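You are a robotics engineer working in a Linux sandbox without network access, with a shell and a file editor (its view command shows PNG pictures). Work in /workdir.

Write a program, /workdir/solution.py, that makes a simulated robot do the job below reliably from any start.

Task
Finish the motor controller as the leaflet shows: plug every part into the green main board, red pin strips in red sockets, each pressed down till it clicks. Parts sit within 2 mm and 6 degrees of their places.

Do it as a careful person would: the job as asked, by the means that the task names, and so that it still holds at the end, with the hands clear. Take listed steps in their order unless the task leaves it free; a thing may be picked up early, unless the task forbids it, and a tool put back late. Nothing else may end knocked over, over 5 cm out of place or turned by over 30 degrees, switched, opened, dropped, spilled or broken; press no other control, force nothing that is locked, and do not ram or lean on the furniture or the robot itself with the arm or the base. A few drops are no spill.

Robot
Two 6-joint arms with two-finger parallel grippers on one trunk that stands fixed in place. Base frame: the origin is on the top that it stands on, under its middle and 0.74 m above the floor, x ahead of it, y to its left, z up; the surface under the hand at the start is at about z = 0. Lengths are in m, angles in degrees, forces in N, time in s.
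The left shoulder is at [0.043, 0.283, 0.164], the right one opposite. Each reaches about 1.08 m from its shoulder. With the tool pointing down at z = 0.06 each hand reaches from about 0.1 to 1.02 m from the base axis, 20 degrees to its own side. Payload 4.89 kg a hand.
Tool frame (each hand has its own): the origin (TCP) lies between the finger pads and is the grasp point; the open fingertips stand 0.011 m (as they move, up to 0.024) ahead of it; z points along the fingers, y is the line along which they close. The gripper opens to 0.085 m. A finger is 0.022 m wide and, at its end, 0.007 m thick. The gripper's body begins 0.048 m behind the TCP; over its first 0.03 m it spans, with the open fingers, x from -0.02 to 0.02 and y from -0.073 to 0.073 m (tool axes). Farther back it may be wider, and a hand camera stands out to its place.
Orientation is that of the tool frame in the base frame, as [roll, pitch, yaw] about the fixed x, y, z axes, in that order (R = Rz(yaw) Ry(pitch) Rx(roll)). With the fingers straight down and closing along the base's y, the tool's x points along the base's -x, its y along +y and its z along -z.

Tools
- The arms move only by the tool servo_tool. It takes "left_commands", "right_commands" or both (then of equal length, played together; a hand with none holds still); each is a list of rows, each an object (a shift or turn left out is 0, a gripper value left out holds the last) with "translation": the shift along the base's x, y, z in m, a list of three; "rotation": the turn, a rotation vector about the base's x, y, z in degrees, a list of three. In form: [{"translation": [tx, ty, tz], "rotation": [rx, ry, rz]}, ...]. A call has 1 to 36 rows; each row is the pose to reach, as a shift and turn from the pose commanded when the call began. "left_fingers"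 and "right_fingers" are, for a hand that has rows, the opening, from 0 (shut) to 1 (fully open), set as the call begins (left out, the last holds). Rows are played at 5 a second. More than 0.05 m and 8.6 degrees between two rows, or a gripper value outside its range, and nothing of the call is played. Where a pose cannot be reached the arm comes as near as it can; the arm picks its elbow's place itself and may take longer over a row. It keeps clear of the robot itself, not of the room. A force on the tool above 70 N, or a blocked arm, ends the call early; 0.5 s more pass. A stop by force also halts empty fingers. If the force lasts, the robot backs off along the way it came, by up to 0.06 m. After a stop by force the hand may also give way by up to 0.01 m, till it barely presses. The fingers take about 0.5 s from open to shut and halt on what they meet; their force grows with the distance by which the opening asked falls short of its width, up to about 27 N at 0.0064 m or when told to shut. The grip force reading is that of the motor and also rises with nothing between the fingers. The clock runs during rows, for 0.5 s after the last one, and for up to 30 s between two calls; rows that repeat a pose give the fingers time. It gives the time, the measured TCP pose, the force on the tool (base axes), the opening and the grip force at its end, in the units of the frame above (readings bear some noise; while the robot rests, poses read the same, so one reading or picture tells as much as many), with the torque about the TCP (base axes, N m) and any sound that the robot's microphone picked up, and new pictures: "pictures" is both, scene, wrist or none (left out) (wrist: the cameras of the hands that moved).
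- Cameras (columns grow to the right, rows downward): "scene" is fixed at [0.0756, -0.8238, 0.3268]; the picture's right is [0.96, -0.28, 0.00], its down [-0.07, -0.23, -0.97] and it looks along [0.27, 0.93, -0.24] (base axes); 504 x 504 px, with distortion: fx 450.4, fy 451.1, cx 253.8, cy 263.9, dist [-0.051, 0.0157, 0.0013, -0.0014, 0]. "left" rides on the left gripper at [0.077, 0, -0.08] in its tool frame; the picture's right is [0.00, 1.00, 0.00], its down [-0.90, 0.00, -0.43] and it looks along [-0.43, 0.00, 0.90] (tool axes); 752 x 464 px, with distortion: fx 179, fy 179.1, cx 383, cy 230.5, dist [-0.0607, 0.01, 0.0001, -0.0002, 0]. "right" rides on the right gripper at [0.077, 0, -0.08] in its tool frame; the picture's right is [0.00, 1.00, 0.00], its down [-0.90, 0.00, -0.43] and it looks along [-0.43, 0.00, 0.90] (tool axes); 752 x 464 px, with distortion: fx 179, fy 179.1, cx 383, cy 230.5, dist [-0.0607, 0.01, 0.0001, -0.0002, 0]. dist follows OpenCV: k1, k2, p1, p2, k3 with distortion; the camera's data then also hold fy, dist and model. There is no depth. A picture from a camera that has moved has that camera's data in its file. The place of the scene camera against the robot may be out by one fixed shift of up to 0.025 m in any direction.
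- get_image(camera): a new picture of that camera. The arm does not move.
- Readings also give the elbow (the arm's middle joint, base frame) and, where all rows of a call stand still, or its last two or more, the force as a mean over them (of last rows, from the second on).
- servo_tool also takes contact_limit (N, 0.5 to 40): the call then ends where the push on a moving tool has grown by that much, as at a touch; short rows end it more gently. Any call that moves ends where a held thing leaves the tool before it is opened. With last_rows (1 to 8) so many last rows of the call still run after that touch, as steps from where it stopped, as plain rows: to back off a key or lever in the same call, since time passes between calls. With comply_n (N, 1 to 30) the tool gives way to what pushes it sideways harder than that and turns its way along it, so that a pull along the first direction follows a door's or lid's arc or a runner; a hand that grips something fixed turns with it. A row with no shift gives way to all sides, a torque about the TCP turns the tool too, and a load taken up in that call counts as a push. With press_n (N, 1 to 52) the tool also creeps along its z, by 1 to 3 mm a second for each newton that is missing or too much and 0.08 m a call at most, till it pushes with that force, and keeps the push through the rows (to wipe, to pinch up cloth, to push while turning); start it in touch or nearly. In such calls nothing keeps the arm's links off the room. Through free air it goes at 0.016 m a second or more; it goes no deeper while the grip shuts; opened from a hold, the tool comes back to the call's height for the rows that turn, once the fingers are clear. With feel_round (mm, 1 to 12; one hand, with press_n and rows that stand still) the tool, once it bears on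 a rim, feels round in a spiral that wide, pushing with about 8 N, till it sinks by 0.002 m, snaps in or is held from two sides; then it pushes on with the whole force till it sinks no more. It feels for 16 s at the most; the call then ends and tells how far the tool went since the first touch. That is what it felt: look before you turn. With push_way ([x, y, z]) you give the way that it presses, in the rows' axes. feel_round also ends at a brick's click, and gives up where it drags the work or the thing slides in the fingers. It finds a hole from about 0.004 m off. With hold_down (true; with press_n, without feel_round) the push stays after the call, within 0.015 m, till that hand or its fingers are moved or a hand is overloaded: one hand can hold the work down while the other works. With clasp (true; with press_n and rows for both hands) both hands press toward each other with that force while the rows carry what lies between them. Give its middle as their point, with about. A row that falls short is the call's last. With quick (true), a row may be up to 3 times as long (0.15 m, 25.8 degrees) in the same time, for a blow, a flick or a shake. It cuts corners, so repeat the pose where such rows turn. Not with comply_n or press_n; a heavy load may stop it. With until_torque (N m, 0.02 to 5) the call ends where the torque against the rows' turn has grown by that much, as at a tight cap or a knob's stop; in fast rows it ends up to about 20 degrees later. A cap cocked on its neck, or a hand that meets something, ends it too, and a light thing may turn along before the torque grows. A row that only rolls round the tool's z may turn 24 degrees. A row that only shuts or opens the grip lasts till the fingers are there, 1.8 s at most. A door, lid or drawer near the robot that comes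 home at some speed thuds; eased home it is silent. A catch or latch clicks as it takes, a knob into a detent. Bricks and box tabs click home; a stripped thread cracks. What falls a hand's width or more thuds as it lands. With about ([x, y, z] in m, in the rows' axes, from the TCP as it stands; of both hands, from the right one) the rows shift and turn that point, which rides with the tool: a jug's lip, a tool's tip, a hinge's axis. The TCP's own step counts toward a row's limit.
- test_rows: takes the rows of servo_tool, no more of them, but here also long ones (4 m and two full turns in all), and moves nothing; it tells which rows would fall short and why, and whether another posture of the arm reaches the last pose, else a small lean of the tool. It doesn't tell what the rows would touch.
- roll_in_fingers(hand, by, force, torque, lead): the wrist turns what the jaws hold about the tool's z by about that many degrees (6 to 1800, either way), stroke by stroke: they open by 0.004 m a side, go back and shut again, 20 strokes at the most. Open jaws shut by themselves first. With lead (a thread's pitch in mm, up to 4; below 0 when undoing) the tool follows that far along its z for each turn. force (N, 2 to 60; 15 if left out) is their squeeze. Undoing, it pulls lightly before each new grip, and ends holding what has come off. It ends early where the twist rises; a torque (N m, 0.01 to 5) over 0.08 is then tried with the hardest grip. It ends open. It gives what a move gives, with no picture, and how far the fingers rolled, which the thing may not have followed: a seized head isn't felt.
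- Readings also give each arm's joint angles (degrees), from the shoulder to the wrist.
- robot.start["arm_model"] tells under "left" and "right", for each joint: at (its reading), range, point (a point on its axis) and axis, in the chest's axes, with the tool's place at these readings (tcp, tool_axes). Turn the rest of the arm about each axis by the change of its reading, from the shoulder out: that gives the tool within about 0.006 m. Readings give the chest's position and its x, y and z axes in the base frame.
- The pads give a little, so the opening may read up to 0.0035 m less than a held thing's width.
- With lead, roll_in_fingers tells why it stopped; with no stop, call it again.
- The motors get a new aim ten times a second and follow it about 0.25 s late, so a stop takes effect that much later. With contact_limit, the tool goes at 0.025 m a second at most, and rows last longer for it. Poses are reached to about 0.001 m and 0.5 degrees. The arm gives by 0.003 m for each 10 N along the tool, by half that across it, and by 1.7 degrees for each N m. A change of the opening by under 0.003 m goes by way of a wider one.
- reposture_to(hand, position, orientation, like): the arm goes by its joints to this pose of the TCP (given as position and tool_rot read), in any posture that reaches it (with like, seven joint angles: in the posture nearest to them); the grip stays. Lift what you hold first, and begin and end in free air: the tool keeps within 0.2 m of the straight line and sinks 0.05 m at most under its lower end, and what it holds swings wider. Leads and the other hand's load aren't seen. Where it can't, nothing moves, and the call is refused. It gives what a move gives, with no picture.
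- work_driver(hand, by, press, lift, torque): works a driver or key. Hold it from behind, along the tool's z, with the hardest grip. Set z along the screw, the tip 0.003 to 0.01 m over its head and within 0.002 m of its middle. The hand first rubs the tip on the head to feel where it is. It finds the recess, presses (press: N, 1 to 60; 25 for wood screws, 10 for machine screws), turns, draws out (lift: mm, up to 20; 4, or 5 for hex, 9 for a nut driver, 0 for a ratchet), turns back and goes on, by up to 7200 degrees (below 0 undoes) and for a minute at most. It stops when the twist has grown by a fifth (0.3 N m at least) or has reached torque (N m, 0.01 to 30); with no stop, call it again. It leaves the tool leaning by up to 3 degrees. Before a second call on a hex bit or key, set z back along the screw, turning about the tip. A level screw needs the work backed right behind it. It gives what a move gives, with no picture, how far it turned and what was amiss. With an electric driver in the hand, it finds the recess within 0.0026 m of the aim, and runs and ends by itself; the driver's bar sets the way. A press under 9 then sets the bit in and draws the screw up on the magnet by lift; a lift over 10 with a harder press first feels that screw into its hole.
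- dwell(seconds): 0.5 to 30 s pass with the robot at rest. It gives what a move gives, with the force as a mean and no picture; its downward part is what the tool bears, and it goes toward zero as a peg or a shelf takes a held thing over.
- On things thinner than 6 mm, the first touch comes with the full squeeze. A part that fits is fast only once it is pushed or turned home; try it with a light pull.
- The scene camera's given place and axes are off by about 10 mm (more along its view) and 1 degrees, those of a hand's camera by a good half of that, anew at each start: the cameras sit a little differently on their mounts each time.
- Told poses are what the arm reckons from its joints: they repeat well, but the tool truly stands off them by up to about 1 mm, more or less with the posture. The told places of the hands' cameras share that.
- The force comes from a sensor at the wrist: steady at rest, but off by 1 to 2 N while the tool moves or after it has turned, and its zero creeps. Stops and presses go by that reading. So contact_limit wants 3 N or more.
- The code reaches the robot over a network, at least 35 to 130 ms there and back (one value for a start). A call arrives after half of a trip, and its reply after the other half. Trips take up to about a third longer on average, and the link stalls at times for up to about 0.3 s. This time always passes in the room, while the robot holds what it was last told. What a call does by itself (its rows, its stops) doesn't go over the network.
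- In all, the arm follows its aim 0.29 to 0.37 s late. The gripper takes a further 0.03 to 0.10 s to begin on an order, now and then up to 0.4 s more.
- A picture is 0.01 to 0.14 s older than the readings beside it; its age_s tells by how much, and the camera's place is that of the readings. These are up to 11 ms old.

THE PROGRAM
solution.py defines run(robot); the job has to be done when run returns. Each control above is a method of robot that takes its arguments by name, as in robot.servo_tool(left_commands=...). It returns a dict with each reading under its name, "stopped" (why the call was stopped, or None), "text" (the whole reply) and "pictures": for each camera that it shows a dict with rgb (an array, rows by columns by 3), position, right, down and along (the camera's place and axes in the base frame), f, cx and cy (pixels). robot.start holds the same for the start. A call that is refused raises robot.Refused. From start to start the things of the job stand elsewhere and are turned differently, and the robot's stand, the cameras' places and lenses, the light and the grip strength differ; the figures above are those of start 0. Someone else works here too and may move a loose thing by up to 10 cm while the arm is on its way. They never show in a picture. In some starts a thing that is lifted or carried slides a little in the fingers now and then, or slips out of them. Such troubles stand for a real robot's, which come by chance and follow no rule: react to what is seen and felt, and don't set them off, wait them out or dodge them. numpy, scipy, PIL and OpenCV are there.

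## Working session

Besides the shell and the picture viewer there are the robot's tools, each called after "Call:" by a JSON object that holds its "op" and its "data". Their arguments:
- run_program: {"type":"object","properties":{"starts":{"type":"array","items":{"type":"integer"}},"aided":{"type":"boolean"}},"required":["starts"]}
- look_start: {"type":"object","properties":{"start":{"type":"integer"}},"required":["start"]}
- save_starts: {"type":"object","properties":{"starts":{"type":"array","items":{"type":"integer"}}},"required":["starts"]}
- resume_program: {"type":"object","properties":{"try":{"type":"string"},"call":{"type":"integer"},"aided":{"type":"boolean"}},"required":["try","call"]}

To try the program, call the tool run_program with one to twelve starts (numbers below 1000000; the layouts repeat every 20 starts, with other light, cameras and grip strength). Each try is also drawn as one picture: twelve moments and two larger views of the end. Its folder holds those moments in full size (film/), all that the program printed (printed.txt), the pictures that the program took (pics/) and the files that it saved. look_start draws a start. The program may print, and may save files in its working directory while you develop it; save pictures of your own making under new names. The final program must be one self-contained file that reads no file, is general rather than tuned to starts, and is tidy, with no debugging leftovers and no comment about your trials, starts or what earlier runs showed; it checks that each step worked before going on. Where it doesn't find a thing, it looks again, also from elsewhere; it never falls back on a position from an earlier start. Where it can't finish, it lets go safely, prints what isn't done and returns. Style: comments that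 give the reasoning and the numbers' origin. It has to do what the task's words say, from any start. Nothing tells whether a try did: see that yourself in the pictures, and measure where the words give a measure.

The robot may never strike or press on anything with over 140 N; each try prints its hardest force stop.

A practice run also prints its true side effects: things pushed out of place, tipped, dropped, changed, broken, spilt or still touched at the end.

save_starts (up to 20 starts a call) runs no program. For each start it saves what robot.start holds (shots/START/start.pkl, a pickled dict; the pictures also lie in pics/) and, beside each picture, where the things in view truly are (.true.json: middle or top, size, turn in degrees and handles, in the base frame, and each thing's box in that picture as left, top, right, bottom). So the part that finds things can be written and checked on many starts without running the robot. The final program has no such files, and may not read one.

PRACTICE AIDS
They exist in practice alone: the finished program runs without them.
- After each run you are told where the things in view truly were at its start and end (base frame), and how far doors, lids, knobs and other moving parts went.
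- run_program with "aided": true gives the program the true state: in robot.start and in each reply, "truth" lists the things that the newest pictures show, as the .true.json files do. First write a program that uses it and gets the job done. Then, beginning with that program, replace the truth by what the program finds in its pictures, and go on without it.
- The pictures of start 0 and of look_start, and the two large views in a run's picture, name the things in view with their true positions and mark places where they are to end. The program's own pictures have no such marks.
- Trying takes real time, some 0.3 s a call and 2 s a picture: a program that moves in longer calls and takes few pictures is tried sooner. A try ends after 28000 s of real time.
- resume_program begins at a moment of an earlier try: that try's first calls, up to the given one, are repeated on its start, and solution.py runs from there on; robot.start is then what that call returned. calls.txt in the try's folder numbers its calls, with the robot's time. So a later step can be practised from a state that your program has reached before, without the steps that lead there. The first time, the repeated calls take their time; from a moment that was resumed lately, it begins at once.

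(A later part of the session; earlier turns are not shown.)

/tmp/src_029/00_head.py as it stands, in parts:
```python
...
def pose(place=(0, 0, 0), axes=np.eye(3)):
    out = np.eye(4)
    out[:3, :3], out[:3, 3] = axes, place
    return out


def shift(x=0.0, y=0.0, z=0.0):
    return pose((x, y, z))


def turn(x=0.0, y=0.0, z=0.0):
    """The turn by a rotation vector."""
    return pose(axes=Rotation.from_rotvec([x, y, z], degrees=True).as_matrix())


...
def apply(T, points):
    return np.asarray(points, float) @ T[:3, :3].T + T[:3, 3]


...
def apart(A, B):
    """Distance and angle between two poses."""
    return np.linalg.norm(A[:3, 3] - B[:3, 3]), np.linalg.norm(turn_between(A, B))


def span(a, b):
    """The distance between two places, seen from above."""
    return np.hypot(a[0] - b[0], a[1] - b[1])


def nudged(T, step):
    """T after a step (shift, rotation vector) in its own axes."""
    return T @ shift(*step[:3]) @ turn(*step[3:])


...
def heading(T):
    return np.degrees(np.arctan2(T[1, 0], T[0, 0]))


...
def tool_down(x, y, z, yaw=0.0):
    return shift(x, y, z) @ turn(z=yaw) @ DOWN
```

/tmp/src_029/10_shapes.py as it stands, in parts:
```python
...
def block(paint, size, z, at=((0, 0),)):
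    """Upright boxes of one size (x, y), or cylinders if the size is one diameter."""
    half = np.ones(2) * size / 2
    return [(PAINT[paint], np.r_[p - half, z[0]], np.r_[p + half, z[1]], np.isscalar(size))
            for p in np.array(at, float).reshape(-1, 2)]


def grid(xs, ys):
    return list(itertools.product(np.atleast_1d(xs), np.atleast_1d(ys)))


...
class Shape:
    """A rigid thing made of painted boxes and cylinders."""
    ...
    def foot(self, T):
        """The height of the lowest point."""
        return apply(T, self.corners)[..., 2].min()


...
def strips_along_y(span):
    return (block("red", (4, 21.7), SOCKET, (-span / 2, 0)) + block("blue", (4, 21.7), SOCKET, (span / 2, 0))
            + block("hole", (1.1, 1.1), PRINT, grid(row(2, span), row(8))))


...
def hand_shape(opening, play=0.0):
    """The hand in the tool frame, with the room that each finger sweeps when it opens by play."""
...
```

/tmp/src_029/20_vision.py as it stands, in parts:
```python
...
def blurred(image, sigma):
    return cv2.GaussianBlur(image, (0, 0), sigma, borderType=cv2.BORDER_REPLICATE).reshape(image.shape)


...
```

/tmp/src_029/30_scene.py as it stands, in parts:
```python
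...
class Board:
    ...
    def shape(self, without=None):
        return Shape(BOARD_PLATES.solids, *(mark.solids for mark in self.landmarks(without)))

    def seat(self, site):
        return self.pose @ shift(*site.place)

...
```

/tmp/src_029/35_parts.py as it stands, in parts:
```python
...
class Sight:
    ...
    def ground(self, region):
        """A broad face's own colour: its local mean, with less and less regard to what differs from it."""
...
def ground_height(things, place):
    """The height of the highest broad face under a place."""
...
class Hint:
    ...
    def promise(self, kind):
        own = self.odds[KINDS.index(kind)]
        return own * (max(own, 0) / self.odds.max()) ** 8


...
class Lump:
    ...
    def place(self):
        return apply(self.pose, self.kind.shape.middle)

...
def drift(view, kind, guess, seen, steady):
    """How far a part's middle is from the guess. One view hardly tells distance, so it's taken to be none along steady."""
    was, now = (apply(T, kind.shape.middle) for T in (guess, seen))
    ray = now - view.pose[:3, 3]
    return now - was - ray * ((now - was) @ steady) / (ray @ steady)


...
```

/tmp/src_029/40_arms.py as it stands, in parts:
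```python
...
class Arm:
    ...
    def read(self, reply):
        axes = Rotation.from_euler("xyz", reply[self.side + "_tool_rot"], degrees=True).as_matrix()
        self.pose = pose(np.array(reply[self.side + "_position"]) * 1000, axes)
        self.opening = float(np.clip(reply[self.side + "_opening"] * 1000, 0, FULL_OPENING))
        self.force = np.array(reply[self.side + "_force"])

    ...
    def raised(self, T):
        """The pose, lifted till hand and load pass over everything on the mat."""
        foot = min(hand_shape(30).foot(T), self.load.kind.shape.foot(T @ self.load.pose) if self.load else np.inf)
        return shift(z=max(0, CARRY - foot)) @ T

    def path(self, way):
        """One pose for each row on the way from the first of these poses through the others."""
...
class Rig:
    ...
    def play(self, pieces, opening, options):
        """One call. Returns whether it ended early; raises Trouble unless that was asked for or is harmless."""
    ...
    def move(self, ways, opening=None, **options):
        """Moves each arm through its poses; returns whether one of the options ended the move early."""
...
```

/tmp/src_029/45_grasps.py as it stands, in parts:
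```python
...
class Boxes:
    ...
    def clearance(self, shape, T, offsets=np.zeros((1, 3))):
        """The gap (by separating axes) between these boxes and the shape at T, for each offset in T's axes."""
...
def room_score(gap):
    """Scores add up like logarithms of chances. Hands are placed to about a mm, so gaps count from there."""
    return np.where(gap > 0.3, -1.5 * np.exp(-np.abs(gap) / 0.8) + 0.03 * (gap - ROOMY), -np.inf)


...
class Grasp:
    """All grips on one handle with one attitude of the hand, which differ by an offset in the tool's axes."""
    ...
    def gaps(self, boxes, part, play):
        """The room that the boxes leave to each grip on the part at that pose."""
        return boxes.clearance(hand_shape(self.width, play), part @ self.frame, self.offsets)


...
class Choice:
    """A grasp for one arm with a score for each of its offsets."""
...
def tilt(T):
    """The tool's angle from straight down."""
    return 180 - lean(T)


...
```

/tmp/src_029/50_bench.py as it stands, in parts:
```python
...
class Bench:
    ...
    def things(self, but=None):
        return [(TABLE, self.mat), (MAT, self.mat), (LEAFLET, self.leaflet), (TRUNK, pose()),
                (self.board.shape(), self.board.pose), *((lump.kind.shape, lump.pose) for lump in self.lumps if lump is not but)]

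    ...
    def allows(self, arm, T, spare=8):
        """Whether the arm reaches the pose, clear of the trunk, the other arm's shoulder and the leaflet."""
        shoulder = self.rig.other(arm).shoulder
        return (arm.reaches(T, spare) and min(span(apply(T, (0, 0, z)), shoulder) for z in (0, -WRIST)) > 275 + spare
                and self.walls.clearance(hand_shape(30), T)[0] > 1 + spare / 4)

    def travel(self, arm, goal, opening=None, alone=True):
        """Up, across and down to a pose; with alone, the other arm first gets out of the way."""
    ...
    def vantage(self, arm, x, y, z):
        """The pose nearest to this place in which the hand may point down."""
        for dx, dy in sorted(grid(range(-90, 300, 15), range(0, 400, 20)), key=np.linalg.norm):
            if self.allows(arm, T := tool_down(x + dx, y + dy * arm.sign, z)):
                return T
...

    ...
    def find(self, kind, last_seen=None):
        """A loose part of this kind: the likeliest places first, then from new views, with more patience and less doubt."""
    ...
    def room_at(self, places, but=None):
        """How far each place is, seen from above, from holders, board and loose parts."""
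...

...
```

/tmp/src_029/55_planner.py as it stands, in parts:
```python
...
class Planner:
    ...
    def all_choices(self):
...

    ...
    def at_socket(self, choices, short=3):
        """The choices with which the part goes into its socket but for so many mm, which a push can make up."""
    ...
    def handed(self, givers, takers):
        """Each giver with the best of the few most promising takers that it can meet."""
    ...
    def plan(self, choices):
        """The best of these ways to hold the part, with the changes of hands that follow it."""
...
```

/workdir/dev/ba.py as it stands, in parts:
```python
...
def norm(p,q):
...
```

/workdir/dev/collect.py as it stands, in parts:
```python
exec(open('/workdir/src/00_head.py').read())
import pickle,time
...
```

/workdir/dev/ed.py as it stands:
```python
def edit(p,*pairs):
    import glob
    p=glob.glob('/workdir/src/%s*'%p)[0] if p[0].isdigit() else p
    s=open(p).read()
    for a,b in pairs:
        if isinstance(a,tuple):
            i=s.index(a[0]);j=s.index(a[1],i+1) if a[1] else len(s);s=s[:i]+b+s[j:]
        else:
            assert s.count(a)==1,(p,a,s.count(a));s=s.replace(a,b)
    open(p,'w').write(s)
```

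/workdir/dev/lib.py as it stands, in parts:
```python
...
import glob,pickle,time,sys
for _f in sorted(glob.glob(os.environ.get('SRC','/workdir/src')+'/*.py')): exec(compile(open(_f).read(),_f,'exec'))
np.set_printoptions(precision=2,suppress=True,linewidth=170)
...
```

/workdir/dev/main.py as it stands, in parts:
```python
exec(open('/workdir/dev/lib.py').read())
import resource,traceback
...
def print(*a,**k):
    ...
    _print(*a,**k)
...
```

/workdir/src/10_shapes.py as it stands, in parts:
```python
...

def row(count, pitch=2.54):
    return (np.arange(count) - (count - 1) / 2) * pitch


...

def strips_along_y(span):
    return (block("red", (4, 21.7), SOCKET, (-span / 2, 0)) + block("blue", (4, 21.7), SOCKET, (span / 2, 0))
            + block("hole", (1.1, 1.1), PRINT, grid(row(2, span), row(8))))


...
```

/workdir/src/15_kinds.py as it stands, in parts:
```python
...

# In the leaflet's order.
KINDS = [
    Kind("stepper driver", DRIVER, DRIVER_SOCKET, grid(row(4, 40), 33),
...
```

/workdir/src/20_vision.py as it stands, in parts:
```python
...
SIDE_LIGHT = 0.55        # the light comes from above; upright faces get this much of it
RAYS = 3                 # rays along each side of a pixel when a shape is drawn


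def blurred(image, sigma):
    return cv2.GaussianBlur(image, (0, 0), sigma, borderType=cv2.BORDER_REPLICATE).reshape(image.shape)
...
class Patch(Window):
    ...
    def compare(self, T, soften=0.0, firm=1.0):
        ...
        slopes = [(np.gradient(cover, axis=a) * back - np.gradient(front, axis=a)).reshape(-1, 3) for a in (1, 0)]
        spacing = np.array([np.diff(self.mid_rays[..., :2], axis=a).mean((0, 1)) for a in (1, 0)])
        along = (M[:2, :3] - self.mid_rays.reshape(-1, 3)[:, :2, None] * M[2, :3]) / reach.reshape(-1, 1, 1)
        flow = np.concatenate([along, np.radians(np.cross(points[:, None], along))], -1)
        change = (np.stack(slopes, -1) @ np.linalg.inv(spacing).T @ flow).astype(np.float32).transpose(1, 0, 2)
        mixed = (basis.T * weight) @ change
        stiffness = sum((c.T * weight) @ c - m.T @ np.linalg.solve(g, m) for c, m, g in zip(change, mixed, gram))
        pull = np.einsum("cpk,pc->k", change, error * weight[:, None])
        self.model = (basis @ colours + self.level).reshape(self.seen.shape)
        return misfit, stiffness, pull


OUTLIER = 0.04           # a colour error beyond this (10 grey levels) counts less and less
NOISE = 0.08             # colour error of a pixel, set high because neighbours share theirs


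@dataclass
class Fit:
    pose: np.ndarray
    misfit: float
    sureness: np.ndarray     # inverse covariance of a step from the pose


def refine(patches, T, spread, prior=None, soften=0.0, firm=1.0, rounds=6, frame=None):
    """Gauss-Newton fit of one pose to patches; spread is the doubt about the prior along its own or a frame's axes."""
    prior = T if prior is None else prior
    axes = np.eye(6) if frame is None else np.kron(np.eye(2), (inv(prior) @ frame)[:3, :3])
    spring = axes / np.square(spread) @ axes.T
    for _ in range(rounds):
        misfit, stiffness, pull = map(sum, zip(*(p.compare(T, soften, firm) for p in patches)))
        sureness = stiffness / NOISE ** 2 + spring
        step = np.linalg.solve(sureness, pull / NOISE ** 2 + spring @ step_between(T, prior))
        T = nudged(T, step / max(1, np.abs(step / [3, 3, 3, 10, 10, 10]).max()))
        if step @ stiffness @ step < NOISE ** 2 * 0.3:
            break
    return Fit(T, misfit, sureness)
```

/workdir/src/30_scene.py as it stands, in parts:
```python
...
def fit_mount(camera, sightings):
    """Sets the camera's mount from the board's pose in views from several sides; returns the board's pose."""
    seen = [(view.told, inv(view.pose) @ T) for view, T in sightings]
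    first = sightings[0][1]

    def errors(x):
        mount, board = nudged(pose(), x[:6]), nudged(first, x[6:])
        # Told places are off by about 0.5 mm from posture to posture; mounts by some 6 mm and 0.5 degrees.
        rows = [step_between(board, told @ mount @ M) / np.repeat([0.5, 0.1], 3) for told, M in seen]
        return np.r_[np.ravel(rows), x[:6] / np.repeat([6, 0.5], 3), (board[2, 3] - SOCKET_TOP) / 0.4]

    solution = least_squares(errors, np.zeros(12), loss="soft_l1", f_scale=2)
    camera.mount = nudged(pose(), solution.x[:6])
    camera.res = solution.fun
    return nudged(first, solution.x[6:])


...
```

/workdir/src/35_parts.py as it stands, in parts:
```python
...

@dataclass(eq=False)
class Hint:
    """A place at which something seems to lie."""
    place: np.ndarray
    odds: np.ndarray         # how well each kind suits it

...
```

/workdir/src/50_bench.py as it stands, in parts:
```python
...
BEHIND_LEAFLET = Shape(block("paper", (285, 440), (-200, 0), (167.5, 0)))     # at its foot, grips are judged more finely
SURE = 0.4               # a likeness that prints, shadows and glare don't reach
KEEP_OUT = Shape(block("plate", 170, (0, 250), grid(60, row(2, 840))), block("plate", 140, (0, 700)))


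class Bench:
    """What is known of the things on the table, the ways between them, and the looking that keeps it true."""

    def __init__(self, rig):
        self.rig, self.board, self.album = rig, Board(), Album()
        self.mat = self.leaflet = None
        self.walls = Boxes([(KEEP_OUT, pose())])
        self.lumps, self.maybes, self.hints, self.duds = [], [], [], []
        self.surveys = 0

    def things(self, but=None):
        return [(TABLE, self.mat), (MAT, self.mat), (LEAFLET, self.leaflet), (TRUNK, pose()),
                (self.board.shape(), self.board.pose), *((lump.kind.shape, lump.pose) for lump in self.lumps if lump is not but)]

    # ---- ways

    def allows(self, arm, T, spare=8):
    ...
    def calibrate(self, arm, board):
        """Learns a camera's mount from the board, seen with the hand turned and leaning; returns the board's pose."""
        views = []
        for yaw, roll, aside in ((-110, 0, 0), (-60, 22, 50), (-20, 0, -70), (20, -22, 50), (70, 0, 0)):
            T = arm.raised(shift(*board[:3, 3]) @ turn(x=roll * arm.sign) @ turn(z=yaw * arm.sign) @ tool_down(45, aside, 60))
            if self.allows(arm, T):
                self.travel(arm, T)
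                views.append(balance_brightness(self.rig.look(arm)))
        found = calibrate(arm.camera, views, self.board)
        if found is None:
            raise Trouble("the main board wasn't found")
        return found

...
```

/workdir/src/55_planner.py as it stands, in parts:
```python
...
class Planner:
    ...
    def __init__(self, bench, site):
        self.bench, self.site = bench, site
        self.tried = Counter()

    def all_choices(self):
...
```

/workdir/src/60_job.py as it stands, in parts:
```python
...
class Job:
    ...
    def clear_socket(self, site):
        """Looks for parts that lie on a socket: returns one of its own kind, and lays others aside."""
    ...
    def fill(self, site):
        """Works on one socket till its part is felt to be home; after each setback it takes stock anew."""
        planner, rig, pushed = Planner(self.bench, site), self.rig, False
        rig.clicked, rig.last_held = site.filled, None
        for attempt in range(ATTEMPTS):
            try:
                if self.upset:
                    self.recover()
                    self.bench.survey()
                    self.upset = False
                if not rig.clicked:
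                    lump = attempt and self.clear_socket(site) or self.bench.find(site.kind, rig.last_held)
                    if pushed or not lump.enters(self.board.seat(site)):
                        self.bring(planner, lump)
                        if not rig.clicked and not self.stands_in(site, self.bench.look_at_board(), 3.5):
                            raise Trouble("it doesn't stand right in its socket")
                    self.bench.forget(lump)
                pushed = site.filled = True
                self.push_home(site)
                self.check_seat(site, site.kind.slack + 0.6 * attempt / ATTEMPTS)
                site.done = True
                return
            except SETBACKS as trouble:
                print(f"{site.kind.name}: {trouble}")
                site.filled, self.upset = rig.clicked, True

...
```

```bash
cd /workdir; python3 - <<'EOF'
exec(open('dev/ed.py').read())
edit('60',('''                    lump = attempt and self.clear_socket(site) or self.bench.find(site.kind, rig.last_held)
''','''                    lump = self.clear_socket(site) if attempt else None
                    lump = lump or self.bench.find(site.kind, rig.last_held)
'''))
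edit('20',('''        self.model = (basis @ colours + self.level).reshape(self.seen.shape)
''',''))
edit('30',('''    camera.res = solution.fun
''',''))
edit('10',('''def strips_along_y(span):
    return (block("red", (4, 21.7), SOCKET, (-span / 2, 0)) + block("blue", (4, 21.7), SOCKET, (span / 2, 0))
            + block("hole", (1.1, 1.1), PRINT, grid(row(2, span), row(8))))
''','''def strips_along_y(spacing):
    return (block("red", (4, 21.7), SOCKET, (-spacing / 2, 0)) + block("blue", (4, 21.7), SOCKET, (spacing / 2, 0))
            + block("hole", (1.1, 1.1), PRINT, grid(row(2, spacing), row(8))))
'''))
edit('dev/lib.py',("exec(compile(open(_f).read(),_f,'exec'))","exec(compile(open(_f).read().replace('        return misfit, stiffness, pull','        self.model = (basis @ colours + self.level).reshape(self.seen.shape); return misfit, stiffness, pull').replace('    return nudged(first, solution.x[6:])','    camera.res = solution.fun; return nudged(first, solution.x[6:])'),_f,'exec'))"))
s=open('src/00_head.py').read()
doc='''"""Plugs the eleven parts of the motor controller kit into its main board, in the leaflet's order.

Seeing: every thing is a small model of painted boxes, which is drawn into the hand cameras'
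pictures and moved till it fits. The board, seen from several sides, first tells how each camera
really sits on its mount. Whatever the known things don't explain is a loose part; close views
tell its kind and how it lies.

Handling: the planner picks a grip that leaves the fingers room both where the part lies and at
its socket. A part on its side or back goes from hand to hand till its pins point down. It is set
in its socket by feel, let go, pressed home with shut fingers, and counts as done only when it has
clicked, is felt to be low enough and is seen to sit right. After any setback both hands are
cleared, the table is looked over anew and the step begins again.
"""

'''
open('src/00_head.py','w').write(doc+s)
EOF
cat > dev/build.py <<'EOF'
import glob,sys
s='\n\n\n'.join(open(f).read().strip('\n') for f in sorted(glob.glob('/workdir/src/*.py')))+'\n'
open(sys.argv[1] if len(sys.argv)>1 else '/workdir/solution.py','w').write(s)
import ast,re,collections
t=ast.parse(s);words=collections.Counter(re.findall(r'\w+',re.sub(r'#.*','',s)))
names=set()
for n in ast.walk(t):
    if isinstance(n,(ast.FunctionDef,ast.ClassDef)): names.add(n.name)
    if isinstance(n,ast.Name) and isinstance(n.ctx,ast.Store): names.add(n.id)
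    if isinstance(n,ast.Attribute) and isinstance(n.ctx,ast.Store): names.add(n.attr)
    if isinstance(n,ast.alias): names.add(n.asname or n.name)
    if isinstance(n,ast.arg): names.add(n.arg)
print('once:',[n for n in names if words[n]<2])
for f in ast.walk(t):
    if isinstance(f,ast.FunctionDef):
        st={n.id for n in ast.walk(f) if isinstance(n,ast.Name) and isinstance(n.ctx,ast.Store)}|{a.arg for a in f.args.args}
        ld={n.id for n in ast.walk(f) if isinstance(n,ast.Name) and isinstance(n.ctx,ast.Load)}
        if st-ld-{'_','self'}: print('unused in',f.name,st-ld-{'_','self'})
print(len(s.splitlines()),'lines; longest',max(map(len,s.splitlines())),'; >125:',sum(len(l)>125 for l in s.splitlines()),'>120:',sum(len(l)>120 for l in s.splitlines()))
EOF
python3 dev/build.py /tmp/sol.py; python3 -c "import pyflakes" ; awk 'length>120{print FILENAME":"FNR": "$0}' src/*.py
```

```text
once: []
2138 lines; longest 136 ; >125: 14 >120: 43
src/10_shapes.py:120:     return Shape(block("pink", size, (MAT_TOP, 26.5), (x, y)), block("hole", slot, (26, 26.52), grid(np.add(x, slots_at), y)))
src/15_kinds.py:22:     Kind("processor board", PROCESSOR, PROCESSOR_SOCKET, [(-48, -5)], block("black", (45.2, 17.8), (0, 4.2), (-1, 0)), (2.5, 0)),
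src/15_kinds.py:31:     Kind("terminal block", TERMINAL, TERMINAL_SOCKET, [(50, -42)], block("black", (20.9, 13), (0, 15.7)), (0, 0.6), hides_yaw=True)]
src/20_vision.py:83:         flat = seen / np.interp(np.linalg.norm(seen, axis=-1), np.maximum.accumulate(true * stretch), stretch)[..., None]
src/20_vision.py:206:             colours = np.linalg.solve(gram, (weighted @ seen + hold * expected).T[..., None])[..., 0].T.astype(np.float32)
src/20_vision.py:234:         seen, ground = (blurred(self.seen, soften), blurred(self.ground, soften)) if soften else (self.seen, self.ground)
src/30_scene.py:29:             cv2.fillConvexPoly(plan, np.rint(outline[:, ::-1]).astype(np.int32), [*PAINT_TINTS[shape.paint[i]].tolist(), 1])
src/30_scene.py:34:         scores = scores.ravel() if near is None else np.where((abs(places - near) < within).all(1), scores.ravel(), -np.inf)
src/30_scene.py:135:     """Learns the camera's mount, roughly and then finely; returns the board's pose, or None if the views don't show it."""
src/35_parts.py:129:         self.turns = [turn(x=x) @ turn(z=z) for x, z in zip(np.degrees(np.arccos(1 - (2 * i + 1) / self.COUNT)), 137.508 * i)]
src/35_parts.py:265:     """How far a part's middle is from the guess. One view hardly tells distance, so it's taken to be none along steady."""
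src/35_parts.py:307:     """No turn or half a turn, by whether the terminal block's grey wire holes show on the side that faces the camera."""
src/40_arms.py:47:         """Whether the arm can take this pose in its usual posture, clear of itself and the table, with so many mm to spare."""
src/40_arms.py:56:         return (160 + spare < stretch < 795 - spare and span(wrist, self.shoulder) > 232 + spare and joint[2] > 105 + spare
src/40_arms.py:57:                 and T[:3, 0] @ link < np.cos(np.radians(7 + spare / 2)))     # the last joint lacks 10 degrees of a full turn
src/40_arms.py:146:             pieces = {arm: (path + path[-1:] * count)[first:min(count, first + ROW_COUNT)] for arm, path in paths.items()}
src/40_arms.py:150:                     {arm: path[np.argmin([sum(apart(T, arm.aim)) for T in path]):] for arm, path in paths.items()}, opening)
src/45_grasps.py:60:     # A grip is the better the more of the handle's face the pads cover, less their last 2.5 mm, which ride over an edge.
src/45_grasps.py:106:     return max((choice for choice in choices if np.isfinite(choice.score)), key=lambda choice: choice.score, default=None)
src/50_bench.py:7: BEHIND_LEAFLET = Shape(block("paper", (285, 440), (-200, 0), (167.5, 0)))     # at its foot, grips are judged more finely
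src/50_bench.py:24:                 (self.board.shape(), self.board.pose), *((lump.kind.shape, lump.pose) for lump in self.lumps if lump is not but)]
src/50_bench.py:81:             T = arm.raised(shift(*board[:3, 3]) @ turn(x=roll * arm.sign) @ turn(z=yaw * arm.sign) @ tool_down(45, aside, 60))
src/50_bench.py:160:         """Looks closely at what lies at a place, or near enough to be in the fingers' way. Glare spoils one view of three at most."""
src/50_bench.py:169:             self.travel(arm, self.vantage(arm, place[0] + 15 + 25 * (self.surveys % 2), place[1] + dy * arm.sign, 92), SLIM)
src/50_bench.py:174:         aims = sorted((hint for hint in hints if span(hint.place, place) < 25), key=lambda hint: -hint.promise(wanted))[:2]
src/50_bench.py:184:         self.lumps, self.maybes = ([other for other in lumps if other is not lump] for lumps in (self.lumps, self.maybes))
src/50_bench.py:192:         return any((np.abs(apply(inv(self.board.seat(site)), lump.place) - site.kind.shape.middle) < site.kind.shape.size / 2 - 2).all()
src/50_bench.py:196:         """A loose part of this kind: the likeliest places first, then from new views, with more patience and less doubt."""
src/50_bench.py:214:         outside = np.abs(np.einsum("bij,pbj->pbi", boxes.axes, (places[:, None] - boxes.centres) * (1, 1, 0))) - boxes.halves
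src/50_bench.py:227:             if abs(ground_height(things, place) - level) < 1 and boxes.clearance(hand, T)[0] > 3 and self.allows(other, T):
src/55_planner.py:30:             room = room_score(grasp.gaps(around, part, play)) + np.where(grasp.gaps(ground, part, play) > -1, 0, -np.inf)
src/55_planner.py:34:                 grazing = max(0, tilt(T @ turn(y=-36)) - 45)       # the camera sees the fingertips 36 degrees off the tool's z
src/55_planner.py:36:                 choice.scores -= care * ((tilt(T) / 45) ** 2 + (grazing / 25) ** 2) + (abroad / 250) ** 2 + 0.4 * arm.blind
src/55_planner.py:73:             takers = self.at_socket(self.all_choices()) if takers is None else list(self.handed(self.all_choices(), takers))
src/55_planner.py:86:         choice = self.plan([Choice(arm, Grasp(inv(T), load.width, np.zeros((1, 3)), np.zeros(1)), np.zeros(1)) for T in poses])
src/55_planner.py:97:         stands = np.array(list(itertools.product(range(-42, -8, 3), row(9, 3), (1, 3.5, 6, 9.5))))      # behind, aside, up
src/55_planner.py:104:             gains = np.minimum(bench.room_at(foot + slides, lump), 30) - np.linalg.norm(foot + slides - HANDY, axis=1) / 4
src/55_planner.py:135:             if all(self.bench.allows(arm, part @ tool @ shift(z=-back)) for arm, tool in tools.items() for back in (0, 100)):
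src/60_job.py:29:         if not touched and hand_shape(choice.grasp.width).foot(goal) < ground_height(self.bench.things(), part[:3, 3]) + 0.8:
src/60_job.py:129:             tools = min(([middle @ turn(x=-45 * arm.sign) @ turn(z=half + yaw - closing) @ inv(load.pose) for yaw in row(5, 18)]
src/60_job.py:130:                          for half in (0, 180)), key=lambda pair: sum(tilt(T) + 99 * (not self.bench.allows(arm, T)) for T in pair))
src/60_job.py:207:             fits.append((likeness - doubt, np.linalg.norm(drift(view, kind, guess, seen, UP)), abs(heading(inv(seat) @ seen))))
src/60_job.py:229:         """Presses a part that stands in its socket down with shut fingers, which also levels it, and feels its height."""Traceback (most recent call last):
  File "<string>", line 1, in <module>
    import pyflakes
ModuleNotFoundError: No module named 'pyflakes'
```

```bash
cd /workdir; python3 - <<'EOF'
exec(open('dev/ed.py').read())
edit('10',('''    return Shape(block("pink", size, (MAT_TOP, 26.5), (x, y)), block("hole", slot, (26, 26.52), grid(np.add(x, slots_at), y)))
''','''    return Shape(block("pink", size, (MAT_TOP, 26.5), (x, y)),
                 block("hole", slot, (26, 26.52), grid(np.add(x, slots_at), y)))
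'''),
('''def row(count, pitch=2.54):
''','''def row(count, pitch=2.54):
    """Evenly spaced numbers round zero; the default is the standard pitch of pin strips."""
'''))
edit('15',('''# In the leaflet's order.
''','''# In the leaflet's order; the sockets' places are the board's layout, measured from its middle.
'''),
('''[(-48, -5)], block("black", (45.2, 17.8), (0, 4.2), (-1, 0)), (2.5, 0)),''','''[(-48, -5)],
         block("black", (45.2, 17.8), (0, 4.2), (-1, 0)), (2.5, 0)),'''),
('''(0, 15.7)), (0, 0.6), hides_yaw=True)]''','''(0, 15.7)), (0, 0.6),
         hides_yaw=True)]'''))
edit('20',('''        flat = seen / np.interp(np.linalg.norm(seen, axis=-1), np.maximum.accumulate(true * stretch), stretch)[..., None]
''','''        radius = np.linalg.norm(seen, axis=-1, keepdims=True)
        flat = seen / np.interp(radius, np.maximum.accumulate(true * stretch), stretch)
'''),
('''            colours = np.linalg.solve(gram, (weighted @ seen + hold * expected).T[..., None])[..., 0].T.astype(np.float32)
''','''            target = (weighted @ seen + hold * expected).T[..., None]
            colours = np.linalg.solve(gram, target)[..., 0].T.astype(np.float32)
'''),
('''        seen, ground = (blurred(self.seen, soften), blurred(self.ground, soften)) if soften else (self.seen, self.ground)
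''','''        seen, ground = (blurred(image, soften) if soften else image for image in (self.seen, self.ground))
'''),
('''OUTLIER = 0.04           # a colour error beyond this (10 grey levels) counts less and less
NOISE = 0.08             # colour error of a pixel, set high because neighbours share theirs


@dataclass
class Fit:
    pose: np.ndarray
    misfit: float
    sureness: np.ndarray     # inverse covariance of a step from the pose
''','''@dataclass
class Fit:
    pose: np.ndarray
    misfit: float
'''),
('''RAYS = 3                 # rays along each side of a pixel when a shape is drawn
''','''RAYS = 3                 # rays along each side of a pixel when a shape is drawn
OUTLIER = 0.04           # a colour error beyond this (10 grey levels) counts less and less
NOISE = 0.08             # colour error of a pixel, set high because neighbours share theirs
'''),
('''        sureness = stiffness / NOISE ** 2 + spring
        step = np.linalg.solve(sureness, pull''','''        step = np.linalg.solve(stiffness / NOISE ** 2 + spring, pull'''),
('''Fit(T, misfit, sureness)''','''Fit(T, misfit)'''))
edit('30',('''            cv2.fillConvexPoly(plan, np.rint(outline[:, ::-1]).astype(np.int32), [*PAINT_TINTS[shape.paint[i]].tolist(), 1])
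''','''            colour = [*PAINT_TINTS[shape.paint[i]].tolist(), 1]
            cv2.fillConvexPoly(plan, np.rint(outline[:, ::-1]).astype(np.int32), colour)
'''),
('''        scores = scores.ravel() if near is None else np.where((abs(places - near) < within).all(1), scores.ravel(), -np.inf)
''','''        scores = np.where(near is None or (abs(places - near) < within).all(1), scores.ravel(), -np.inf)
'''),
('''returns the board's pose, or None if the views don't show it."""''','''returns the board's pose, or None if it doesn't show."""'''))
edit('35',('''        self.turns = [turn(x=x) @ turn(z=z) for x, z in zip(np.degrees(np.arccos(1 - (2 * i + 1) / self.COUNT)), 137.508 * i)]
''','''        tilts = np.degrees(np.arccos(1 - (2 * i + 1) / self.COUNT))
        self.turns = [turn(x=x) @ turn(z=z) for x, z in zip(tilts, 137.508 * i)]     # the golden angle spreads them
'''),
('''    """How far a part's middle is from the guess. One view hardly tells distance, so it's taken to be none along steady."""''',
'''    """How far a part's middle is from the guess; one view hardly tells distance, so none is allowed along steady."""'''),
('''by whether the terminal block's grey wire holes show on the side that faces the camera."""''','''by whether the terminal block's grey wire holes face the camera."""'''))
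edit('40',('''        """Whether the arm can take this pose in its usual posture, clear of itself and the table, with so many mm to spare."""
''','''        """Whether the arm can take this pose in its usual posture, with so many mm to spare.

        Upper arm and forearm span 817 mm. The lower bounds keep the wrist off the arm's own
        shoulder and the forearm off the table.
        """
'''),
('''        return (160 + spare < stretch < 795 - spare and span(wrist, self.shoulder) > 232 + spare and joint[2] > 105 + spare
                and T[:3, 0] @ link < np.cos(np.radians(7 + spare / 2)))     # the last joint lacks 10 degrees of a full turn
''','''        turnable = T[:3, 0] @ link < np.cos(np.radians(7 + spare / 2))     # the last joint lacks 10 degrees of a turn
        return (turnable and 160 + spare < stretch < 795 - spare
                and span(wrist, self.shoulder) > 232 + spare and joint[2] > 105 + spare)
'''),
('''            pieces = {arm: (path + path[-1:] * count)[first:min(count, first + ROW_COUNT)] for arm, path in paths.items()}
            if self.play(pieces, opening, options):
                # A plain move goes on from where it was interrupted.
                return bool(options) or self.move(
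                    {arm: path[np.argmin([sum(apart(T, arm.aim)) for T in path]):] for arm, path in paths.items()}, opening)
''','''            last = min(count, first + ROW_COUNT)
            pieces = {arm: (path + path[-1:] * count)[first:last] for arm, path in paths.items()}
            if self.play(pieces, opening, options):
                # A plain move goes on from where it was interrupted.
                rest = {arm: path[np.argmin([sum(apart(T, arm.aim)) for T in path]):] for arm, path in paths.items()}
                return bool(options) or self.move(rest, opening)
'''))
edit('45',('''    # A grip is the better the more of the handle's face the pads cover, less their last 2.5 mm, which ride over an edge.
''','''    # The more of the handle's face the pads cover the better; their last 2.5 mm ride over an edge and don't count.
'''),
('''    return max((choice for choice in choices if np.isfinite(choice.score)), key=lambda choice: choice.score, default=None)
''','''    possible = (choice for choice in choices if np.isfinite(choice.score))
    return max(possible, key=lambda choice: choice.score, default=None)
'''))
edit('50',('''BEHIND_LEAFLET = Shape(block("paper", (285, 440), (-200, 0), (167.5, 0)))     # at its foot, grips are judged more finely
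SURE = 0.4               # a likeness that prints, shadows and glare don't reach
KEEP_OUT = Shape(block("plate", 170, (0, 250), grid(60, row(2, 840))), block("plate", 140, (0, 700)))
''','''SURE = 0.4               # a likeness that prints, shadows and glare don't reach

# No hand goes into these: the robot's trunk with a margin, and the leaflet with its prop. The leaflet's
# lowest 25 mm are left out, as grips at its foot are judged against the paper itself.
KEEP_OUT = Shape(block("plate", 170, (0, 250), grid(60, row(2, 840))), block("plate", 140, (0, 700)))
BEHIND_LEAFLET = Shape(block("paper", (285, 440), (-200, 0), (167.5, 0)))
'''),
('''        self.lumps, self.maybes, self.hints, self.duds = [], [], [], []
''','''        self.lumps, self.maybes = [], []     # loose parts that are known for sure, and those in doubt
        self.hints, self.duds = [], []       # places yet to be examined, and those where nothing was found
'''),
('''    def things(self, but=None):
        return [(TABLE, self.mat), (MAT, self.mat), (LEAFLET, self.leaflet), (TRUNK, pose()),
                (self.board.shape(), self.board.pose), *((lump.kind.shape, lump.pose) for lump in self.lumps if lump is not but)]
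''','''    def things(self, but=None):
        """Shape and pose of all that is known, but for one loose part."""
        loose = [(lump.kind.shape, lump.pose) for lump in self.lumps if lump is not but]
        return [(TABLE, self.mat), (MAT, self.mat), (LEAFLET, self.leaflet), (TRUNK, pose()),
                (self.board.shape(), self.board.pose), *loose]
'''),
('''            T = arm.raised(shift(*board[:3, 3]) @ turn(x=roll * arm.sign) @ turn(z=yaw * arm.sign) @ tool_down(45, aside, 60))
''','''            frame = shift(*board[:3, 3]) @ turn(x=roll * arm.sign) @ turn(z=yaw * arm.sign)
            T = arm.raised(frame @ tool_down(45, aside, 60))
'''),
('''        """Looks closely at what lies at a place, or near enough to be in the fingers' way. Glare spoils one view of three at most."""
''','''        """Looks closely at what lies at a place, or near enough to be in the fingers' way."""
'''),
('''        views = []
        for dy in (70, 0, -70):
            self.travel(arm, self.vantage(arm, place[0] + 15 + 25 * (self.surveys % 2), place[1] + dy * arm.sign, 92), SLIM)
''','''        views, dx = [], 15 + 25 * (self.surveys % 2)
        for dy in (70, 0, -70):      # so far apart that glare spoils one view at most
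            self.travel(arm, self.vantage(arm, place[0] + dx, place[1] + dy * arm.sign, 92), SLIM)
'''),
('''        aims = sorted((hint for hint in hints if span(hint.place, place) < 25), key=lambda hint: -hint.promise(wanted))[:2]
''','''        aims = [hint for hint in hints if span(hint.place, place) < 25]
        aims = sorted(aims, key=lambda hint: -hint.promise(wanted))[:2]
'''),
('''        self.lumps, self.maybes = ([other for other in lumps if other is not lump] for lumps in (self.lumps, self.maybes))
''','''        self.lumps = [other for other in self.lumps if other is not lump]
        self.maybes = [other for other in self.maybes if other is not lump]
'''),
('''        return any((np.abs(apply(inv(self.board.seat(site)), lump.place) - site.kind.shape.middle) < site.kind.shape.size / 2 - 2).all()
                   for site in self.board.sites if site.filled)
''','''        seated = [(site.kind.shape, self.board.seat(site)) for site in self.board.sites if site.filled]
        return any((np.abs(apply(inv(T), lump.place) - shape.middle) < shape.size / 2 - 2).all() for shape, T in seated)
'''),
('''the likeliest places first, then from new views, with more patience and less doubt."""''','''at the likeliest places, then in new views with more patience, less doubt."""'''),
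('''        outside = np.abs(np.einsum("bij,pbj->pbi", boxes.axes, (places[:, None] - boxes.centres) * (1, 1, 0))) - boxes.halves
''','''        offsets = (places[:, None] - boxes.centres) * (1, 1, 0)
        outside = np.abs(np.einsum("bij,pbj->pbi", boxes.axes, offsets)) - boxes.halves
'''),
('''            if abs(ground_height(things, place) - level) < 1 and boxes.clearance(hand, T)[0] > 3 and self.allows(other, T):
''','''            same_ground = abs(ground_height(things, place) - level) < 1
            if same_ground and boxes.clearance(hand, T)[0] > 3 and self.allows(other, T):
'''))
edit('55',('''            room = room_score(grasp.gaps(around, part, play)) + np.where(grasp.gaps(ground, part, play) > -1, 0, -np.inf)
''','''            room = np.where(grasp.gaps(ground, part, play) > -1, room_score(grasp.gaps(around, part, play)), -np.inf)
'''),
('''                grazing = max(0, tilt(T @ turn(y=-36)) - 45)       # the camera sees the fingertips 36 degrees off the tool's z
                abroad = max(0, -arm.sign * T[1, 3] - 50)
                choice.scores -= care * ((tilt(T) / 45) ** 2 + (grazing / 25) ** 2) + (abroad / 250) ** 2 + 0.4 * arm.blind
''','''                grazing = max(0, tilt(T @ turn(y=-36)) - 45)     # the camera sees the tips 36 degrees off the tool's z
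                abroad = max(0, -arm.sign * T[1, 3] - 50)        # how far it reaches into the other arm's side
                choice.scores -= care * ((tilt(T) / 45) ** 2 + (grazing / 25) ** 2)
                choice.scores -= (abroad / 250) ** 2 + 0.4 * arm.blind
'''),
('''        self.tried = Counter()
''','''        self.lump = None         # the loose part that is being planned for
        self.tried = Counter()   # each try of a grip or a push makes the others likelier
'''),
('''            takers = self.at_socket(self.all_choices()) if takers is None else list(self.handed(self.all_choices(), takers))
''','''            every = self.all_choices()
            takers = self.at_socket(every) if takers is None else list(self.handed(every, takers))
'''),
('''        choice = self.plan([Choice(arm, Grasp(inv(T), load.width, np.zeros((1, 3)), np.zeros(1)), np.zeros(1)) for T in poses])
''','''        grasps = [Grasp(inv(T), load.width, np.zeros((1, 3)), np.zeros(1)) for T in poses]
        choice = self.plan([Choice(arm, grasp, np.zeros(1)) for grasp in grasps])
'''),
('''        stands = np.array(list(itertools.product(range(-42, -8, 3), row(9, 3), (1, 3.5, 6, 9.5))))      # behind, aside, up
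''','''        # Where the fingertips may stand: so far behind the part, beside its middle and above the ground.
        stands = np.array(list(itertools.product(range(-42, -8, 3), row(9, 3), (1, 3.5, 6, 9.5))))
'''),
('''            gains = np.minimum(bench.room_at(foot + slides, lump), 30) - np.linalg.norm(foot + slides - HANDY, axis=1) / 4
''','''            ends = foot + slides
            gains = np.minimum(bench.room_at(ends, lump), 30) - np.linalg.norm(ends - HANDY, axis=1) / 4
'''),
('''            if all(self.bench.allows(arm, part @ tool @ shift(z=-back)) for arm, tool in tools.items() for back in (0, 100)):
''','''            if all(self.bench.allows(arm, part @ tool @ shift(z=-back))
                   for arm, tool in tools.items() for back in (0, 100)):
'''))
edit('60',('''        if not touched and hand_shape(choice.grasp.width).foot(goal) < ground_height(self.bench.things(), part[:3, 3]) + 0.8:
''','''        ground = ground_height(self.bench.things(), part[:3, 3])
        if not touched and hand_shape(choice.grasp.width).foot(goal) < ground + 0.8:
'''),
('''            tools = min(([middle @ turn(x=-45 * arm.sign) @ turn(z=half + yaw - closing) @ inv(load.pose) for yaw in row(5, 18)]
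                         for half in (0, 180)), key=lambda pair: sum(tilt(T) + 99 * (not self.bench.allows(arm, T)) for T in pair))
''','''            facing = middle @ turn(x=-45 * arm.sign) @ turn(z=-closing)
            sweeps = [[facing @ turn(z=half + yaw) @ inv(load.pose) for yaw in row(5, 18)] for half in (0, 180)]
            tools = min(sweeps, key=lambda sweep: sum(tilt(T) + 99 * (not self.bench.allows(arm, T)) for T in sweep))
'''),
('''            fits.append((likeness - doubt, np.linalg.norm(drift(view, kind, guess, seen, UP)), abs(heading(inv(seat) @ seen))))
''','''            off = np.linalg.norm(drift(view, kind, guess, seen, UP))
            fits.append((likeness - doubt, off, abs(heading(inv(seat) @ seen))))
'''),
('''"""Presses a part that stands in its socket down with shut fingers, which also levels it, and feels its height."""''','''"""Presses the part in a socket down with shut fingers, which also levels it, and feels its height."""'''))
EOF
grep -n "sureness" src/*.py; python3 dev/build.py /tmp/sol.py; awk 'length>120{print FILENAME":"FNR": "$0}' src/*.py; cat dev/t9.py | head -30
```

```text
once: []
2170 lines; longest 120 ; >125: 0 >120: 0
# offline planner test on the 20 layouts
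exec(open('/workdir/dev/lib.py').read())
import json
def kind_of(t): return next((k for k in KINDS if k.name in t['name']),None)
class R: pass
def layout(s,A=[]):
    th={}
    for f in glob.glob(f'/workdir/shots/{s}/pics/*.true.json'):
        for t in json.load(open(f))['things']: th[(t['name'],tuple(t['centre']))]=t
    th=list(th.values());r=R();r.start=pickle.load(open(f'/workdir/shots/{s}/start.pkl','rb'))
    global Album;Album=lambda:None
    b=Bench(Rig(r));g=lambda w:next((t for t in th if w in t['name']),None);c=lambda t:np.array(t['centre'])*1e3
    L=g('leaflet');b.leaflet=shift(c(L)[0]-96,c(L)[1])@turn(z=L['yaw']+90)@turn(y=-60);M=g('work mat')
    b.mat=shift(*(c(M)[:2] if M else (375,c(L)[1])))@turn(z=M['yaw'] if M else -90);B=g('main');b.board.pose=shift(*c(B)[:2],SOCKET_TOP)@turn(z=B['yaw'])
    b.walls=Boxes([(KEEP_OUT,pose()),(BEHIND_LEAFLET,b.leaflet)])
    for t in th:
        if k:=kind_of(t):
            T=shift(*c(t))@turn(z=t['yaw'])@turn(x=t['tilt'])@shift(*-k.shape.middle);T=shift(z=max(t['foot_top_z'][0]*1e3,ground_height(b.things(),c(t)))-k.shape.foot(T))@T;b.lumps.append(Lump(k,T))
    return b
def desc(c,P):
    f=c.grasp.frame;return '%s%s%.0f/%.0f'%(c.arm.side[0].upper(),'xyz'[abs(f[:3,1]).argmax()],c.grasp.width,tilt(P@f))
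if __name__=='__main__':
  for s in map(int,sys.argv[1:]):
    b=layout(s);print(s,end=': ');t0=time.time()
    for site in b.board.sites:
        l=[l for l in b.lumps if l.kind is site.kind][0];p=Planner(b,site);c=p.for_lump(l);txt="" if c else "NONE %s %s"%(l.place,[x[:3,3].round() for x in p.shove(l)[1:]])
        if c:
            txt=desc(c,l.pose);d=c
            while d.taker:
                try: p.meeting({d.arm:d.tool,d.taker.arm:d.taker.tool})
```

```bash
cd /workdir; (python3 dev/t9.py 1 5 9; SRC=/tmp/src_029 python3 dev/t9.py 1 5 9) 2>&1 | cut -c1-250; sed -n '30,70p' dev/lib.py | cut -c1-220
```

```text
1: ste Lx9/15(-1.7) rad NONE [504.   209.    11.23] [array([503., 239.,  30.]), array([504., 197.,  30.])] rel Rx23/0>Ly16/0(-1.6) red Rx19/41(-5.0) yel Lx19/4>Ry4/105>Ly4/15(-8.5) t11
5: ste Ly9/0(-1.7) rel Lx23/30>Rx23/30(-3.2) red Rx19/4>Ly4/15(-5.3) t3
9: ste Lx16/16>Rx9/0(-3.6) pro Ly18/0(-2.1) rad Ry24/0>Lx25/90>Ry24/0(-5.8) red Rx19/41(-5.0) yel Rx19/41(-4.7) t12
1: ste Lx9/15(-1.7) rad NONE [504.   209.    11.23] [array([503., 239.,  30.]), array([504., 197.,  30.])] rel Rx23/0>Ly16/0(-1.6) red Rx19/41(-5.0) yel Lx19/4>Ry4/105>Ly4/15(-8.5) t11
5: ste Ly9/0(-1.7) rel Lx23/30>Rx23/30(-3.2) red Rx19/4>Ly4/15(-5.3) t3
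9: ste Lx16/16>Rx9/0(-3.6) pro Ly18/0(-2.1) rad Ry24/0>Lx25/90>Ry24/0(-5.8) red Rx19/41(-5.0) yel Rx19/41(-4.7) t11
            H+=A[:n,:n]-K@A[n:,:n];g+=b[:n]-K@b[n:]
        v=v+np.clip(np.linalg.solve(H,g),-1,1)
    for G in groups: res(G[0],sh(v),G[1])
    return {k:round(float(a),2) for k,a in zip(names,v)}
def mkview(o,h,cam): return View(o['pictures'][h],cam,[(hand_shape(o[k+'_opening']*1e3),tcp(o,k)) for k in ('left','right')])
def load7(s):
    o=pickle.load(open(f'/workdir/runs/007_start{s}/out.pkl','rb'));c=pickle.load(open(f'/workdir/dev/cal_007_start{s}.pkl','rb'))
    cams={h:Camera(c[h][0]) for h in c};o['cams']=cams;o['board']=c['left'][1]
    o['S']=[mkview(r,h,cams[h]) for r in o['survey'] for h in cams]
    o['things']=list({(t['name'],tuple(t['centre'])):t for r in o['survey'] for t in r['truth']}.values())
    return o
def recs(run,tag=None,call=None):
    f=open(f'/workdir/runs/{run}/rec.pkl','rb')
    calls=[l for l in open(f'/workdir/runs/{run}/calls.txt') if 'servo_tool' in l or 'get_image' in l]
    pics=dict(zip([i+1 for i,l in enumerate(calls) if 'get_image' in l],sorted(glob.glob(f'/workdir/runs/{run}/pics/*.png'),key=lambda p:int(p.split('/')[-1].split('_')[0]))[3:]))
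    def fat(x):
        if isinstance(x,tuple) and x and isinstance(x[0],str):
            if x[0]=='view':
                v=View.__new__(View);v.__dict__.update(x[2]);v.camera=Camera(x[3],x[4]);v.hands=[tuple(h) for h in fat(x[5])];v.number=x[1]
                v.rgb=cv2.imread(pics[x[1]])[...,::-1].copy();return v
            if x[0]=='shape': return Shape(list(zip(*x[1:])))
            return [k for k in KINDS if k.name==x[1]][0]
        return [fat(y) for y in x] if isinstance(x,list) else x
    while True:
        try: t,c,a,truth=pickle.load(f)
        except (EOFError,pickle.UnpicklingError): return
        if tag in (None,t) and (call is None or c in np.atleast_1d(call)): yield c,fat(a),truth
def crop(v,p,r=40):
    u,w=v.pixels(np.array(p,float)).astype(int);return v.rgb[max(0,w-r):w+r,max(0,u-r):u+r]
def pair(p,T,soften=0): p.compare(T,soften,.3);return [untint(p.seen),untint(p.model)*(.6+.4*p.usable[...,None])]
def pic(run,call):
    calls=[l for l in open(f'/workdir/runs/{run}/calls.txt') if 'servo_tool' in l or 'get_image' in l]
    pics=dict(zip([i+1 for i,l in enumerate(calls) if 'get_image' in l],sorted(glob.glob(f'/workdir/runs/{run}/pics/*.png'),key=lambda p:int(p.split('/')[-1].split('_')[0]))[3:]))
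    return cv2.imread(pics[call])[...,::-1]
def fileview(f,cam=None,opening=25):
    import json
    d=json.load(open(f[:-3]+'json'));d['rgb']=cv2.imread(f)[...,::-1].copy();v=View(d,cam or Camera(),[])
    v.hands=[(hand_shape(opening),v.told@inv(CAMERA))];return v
```

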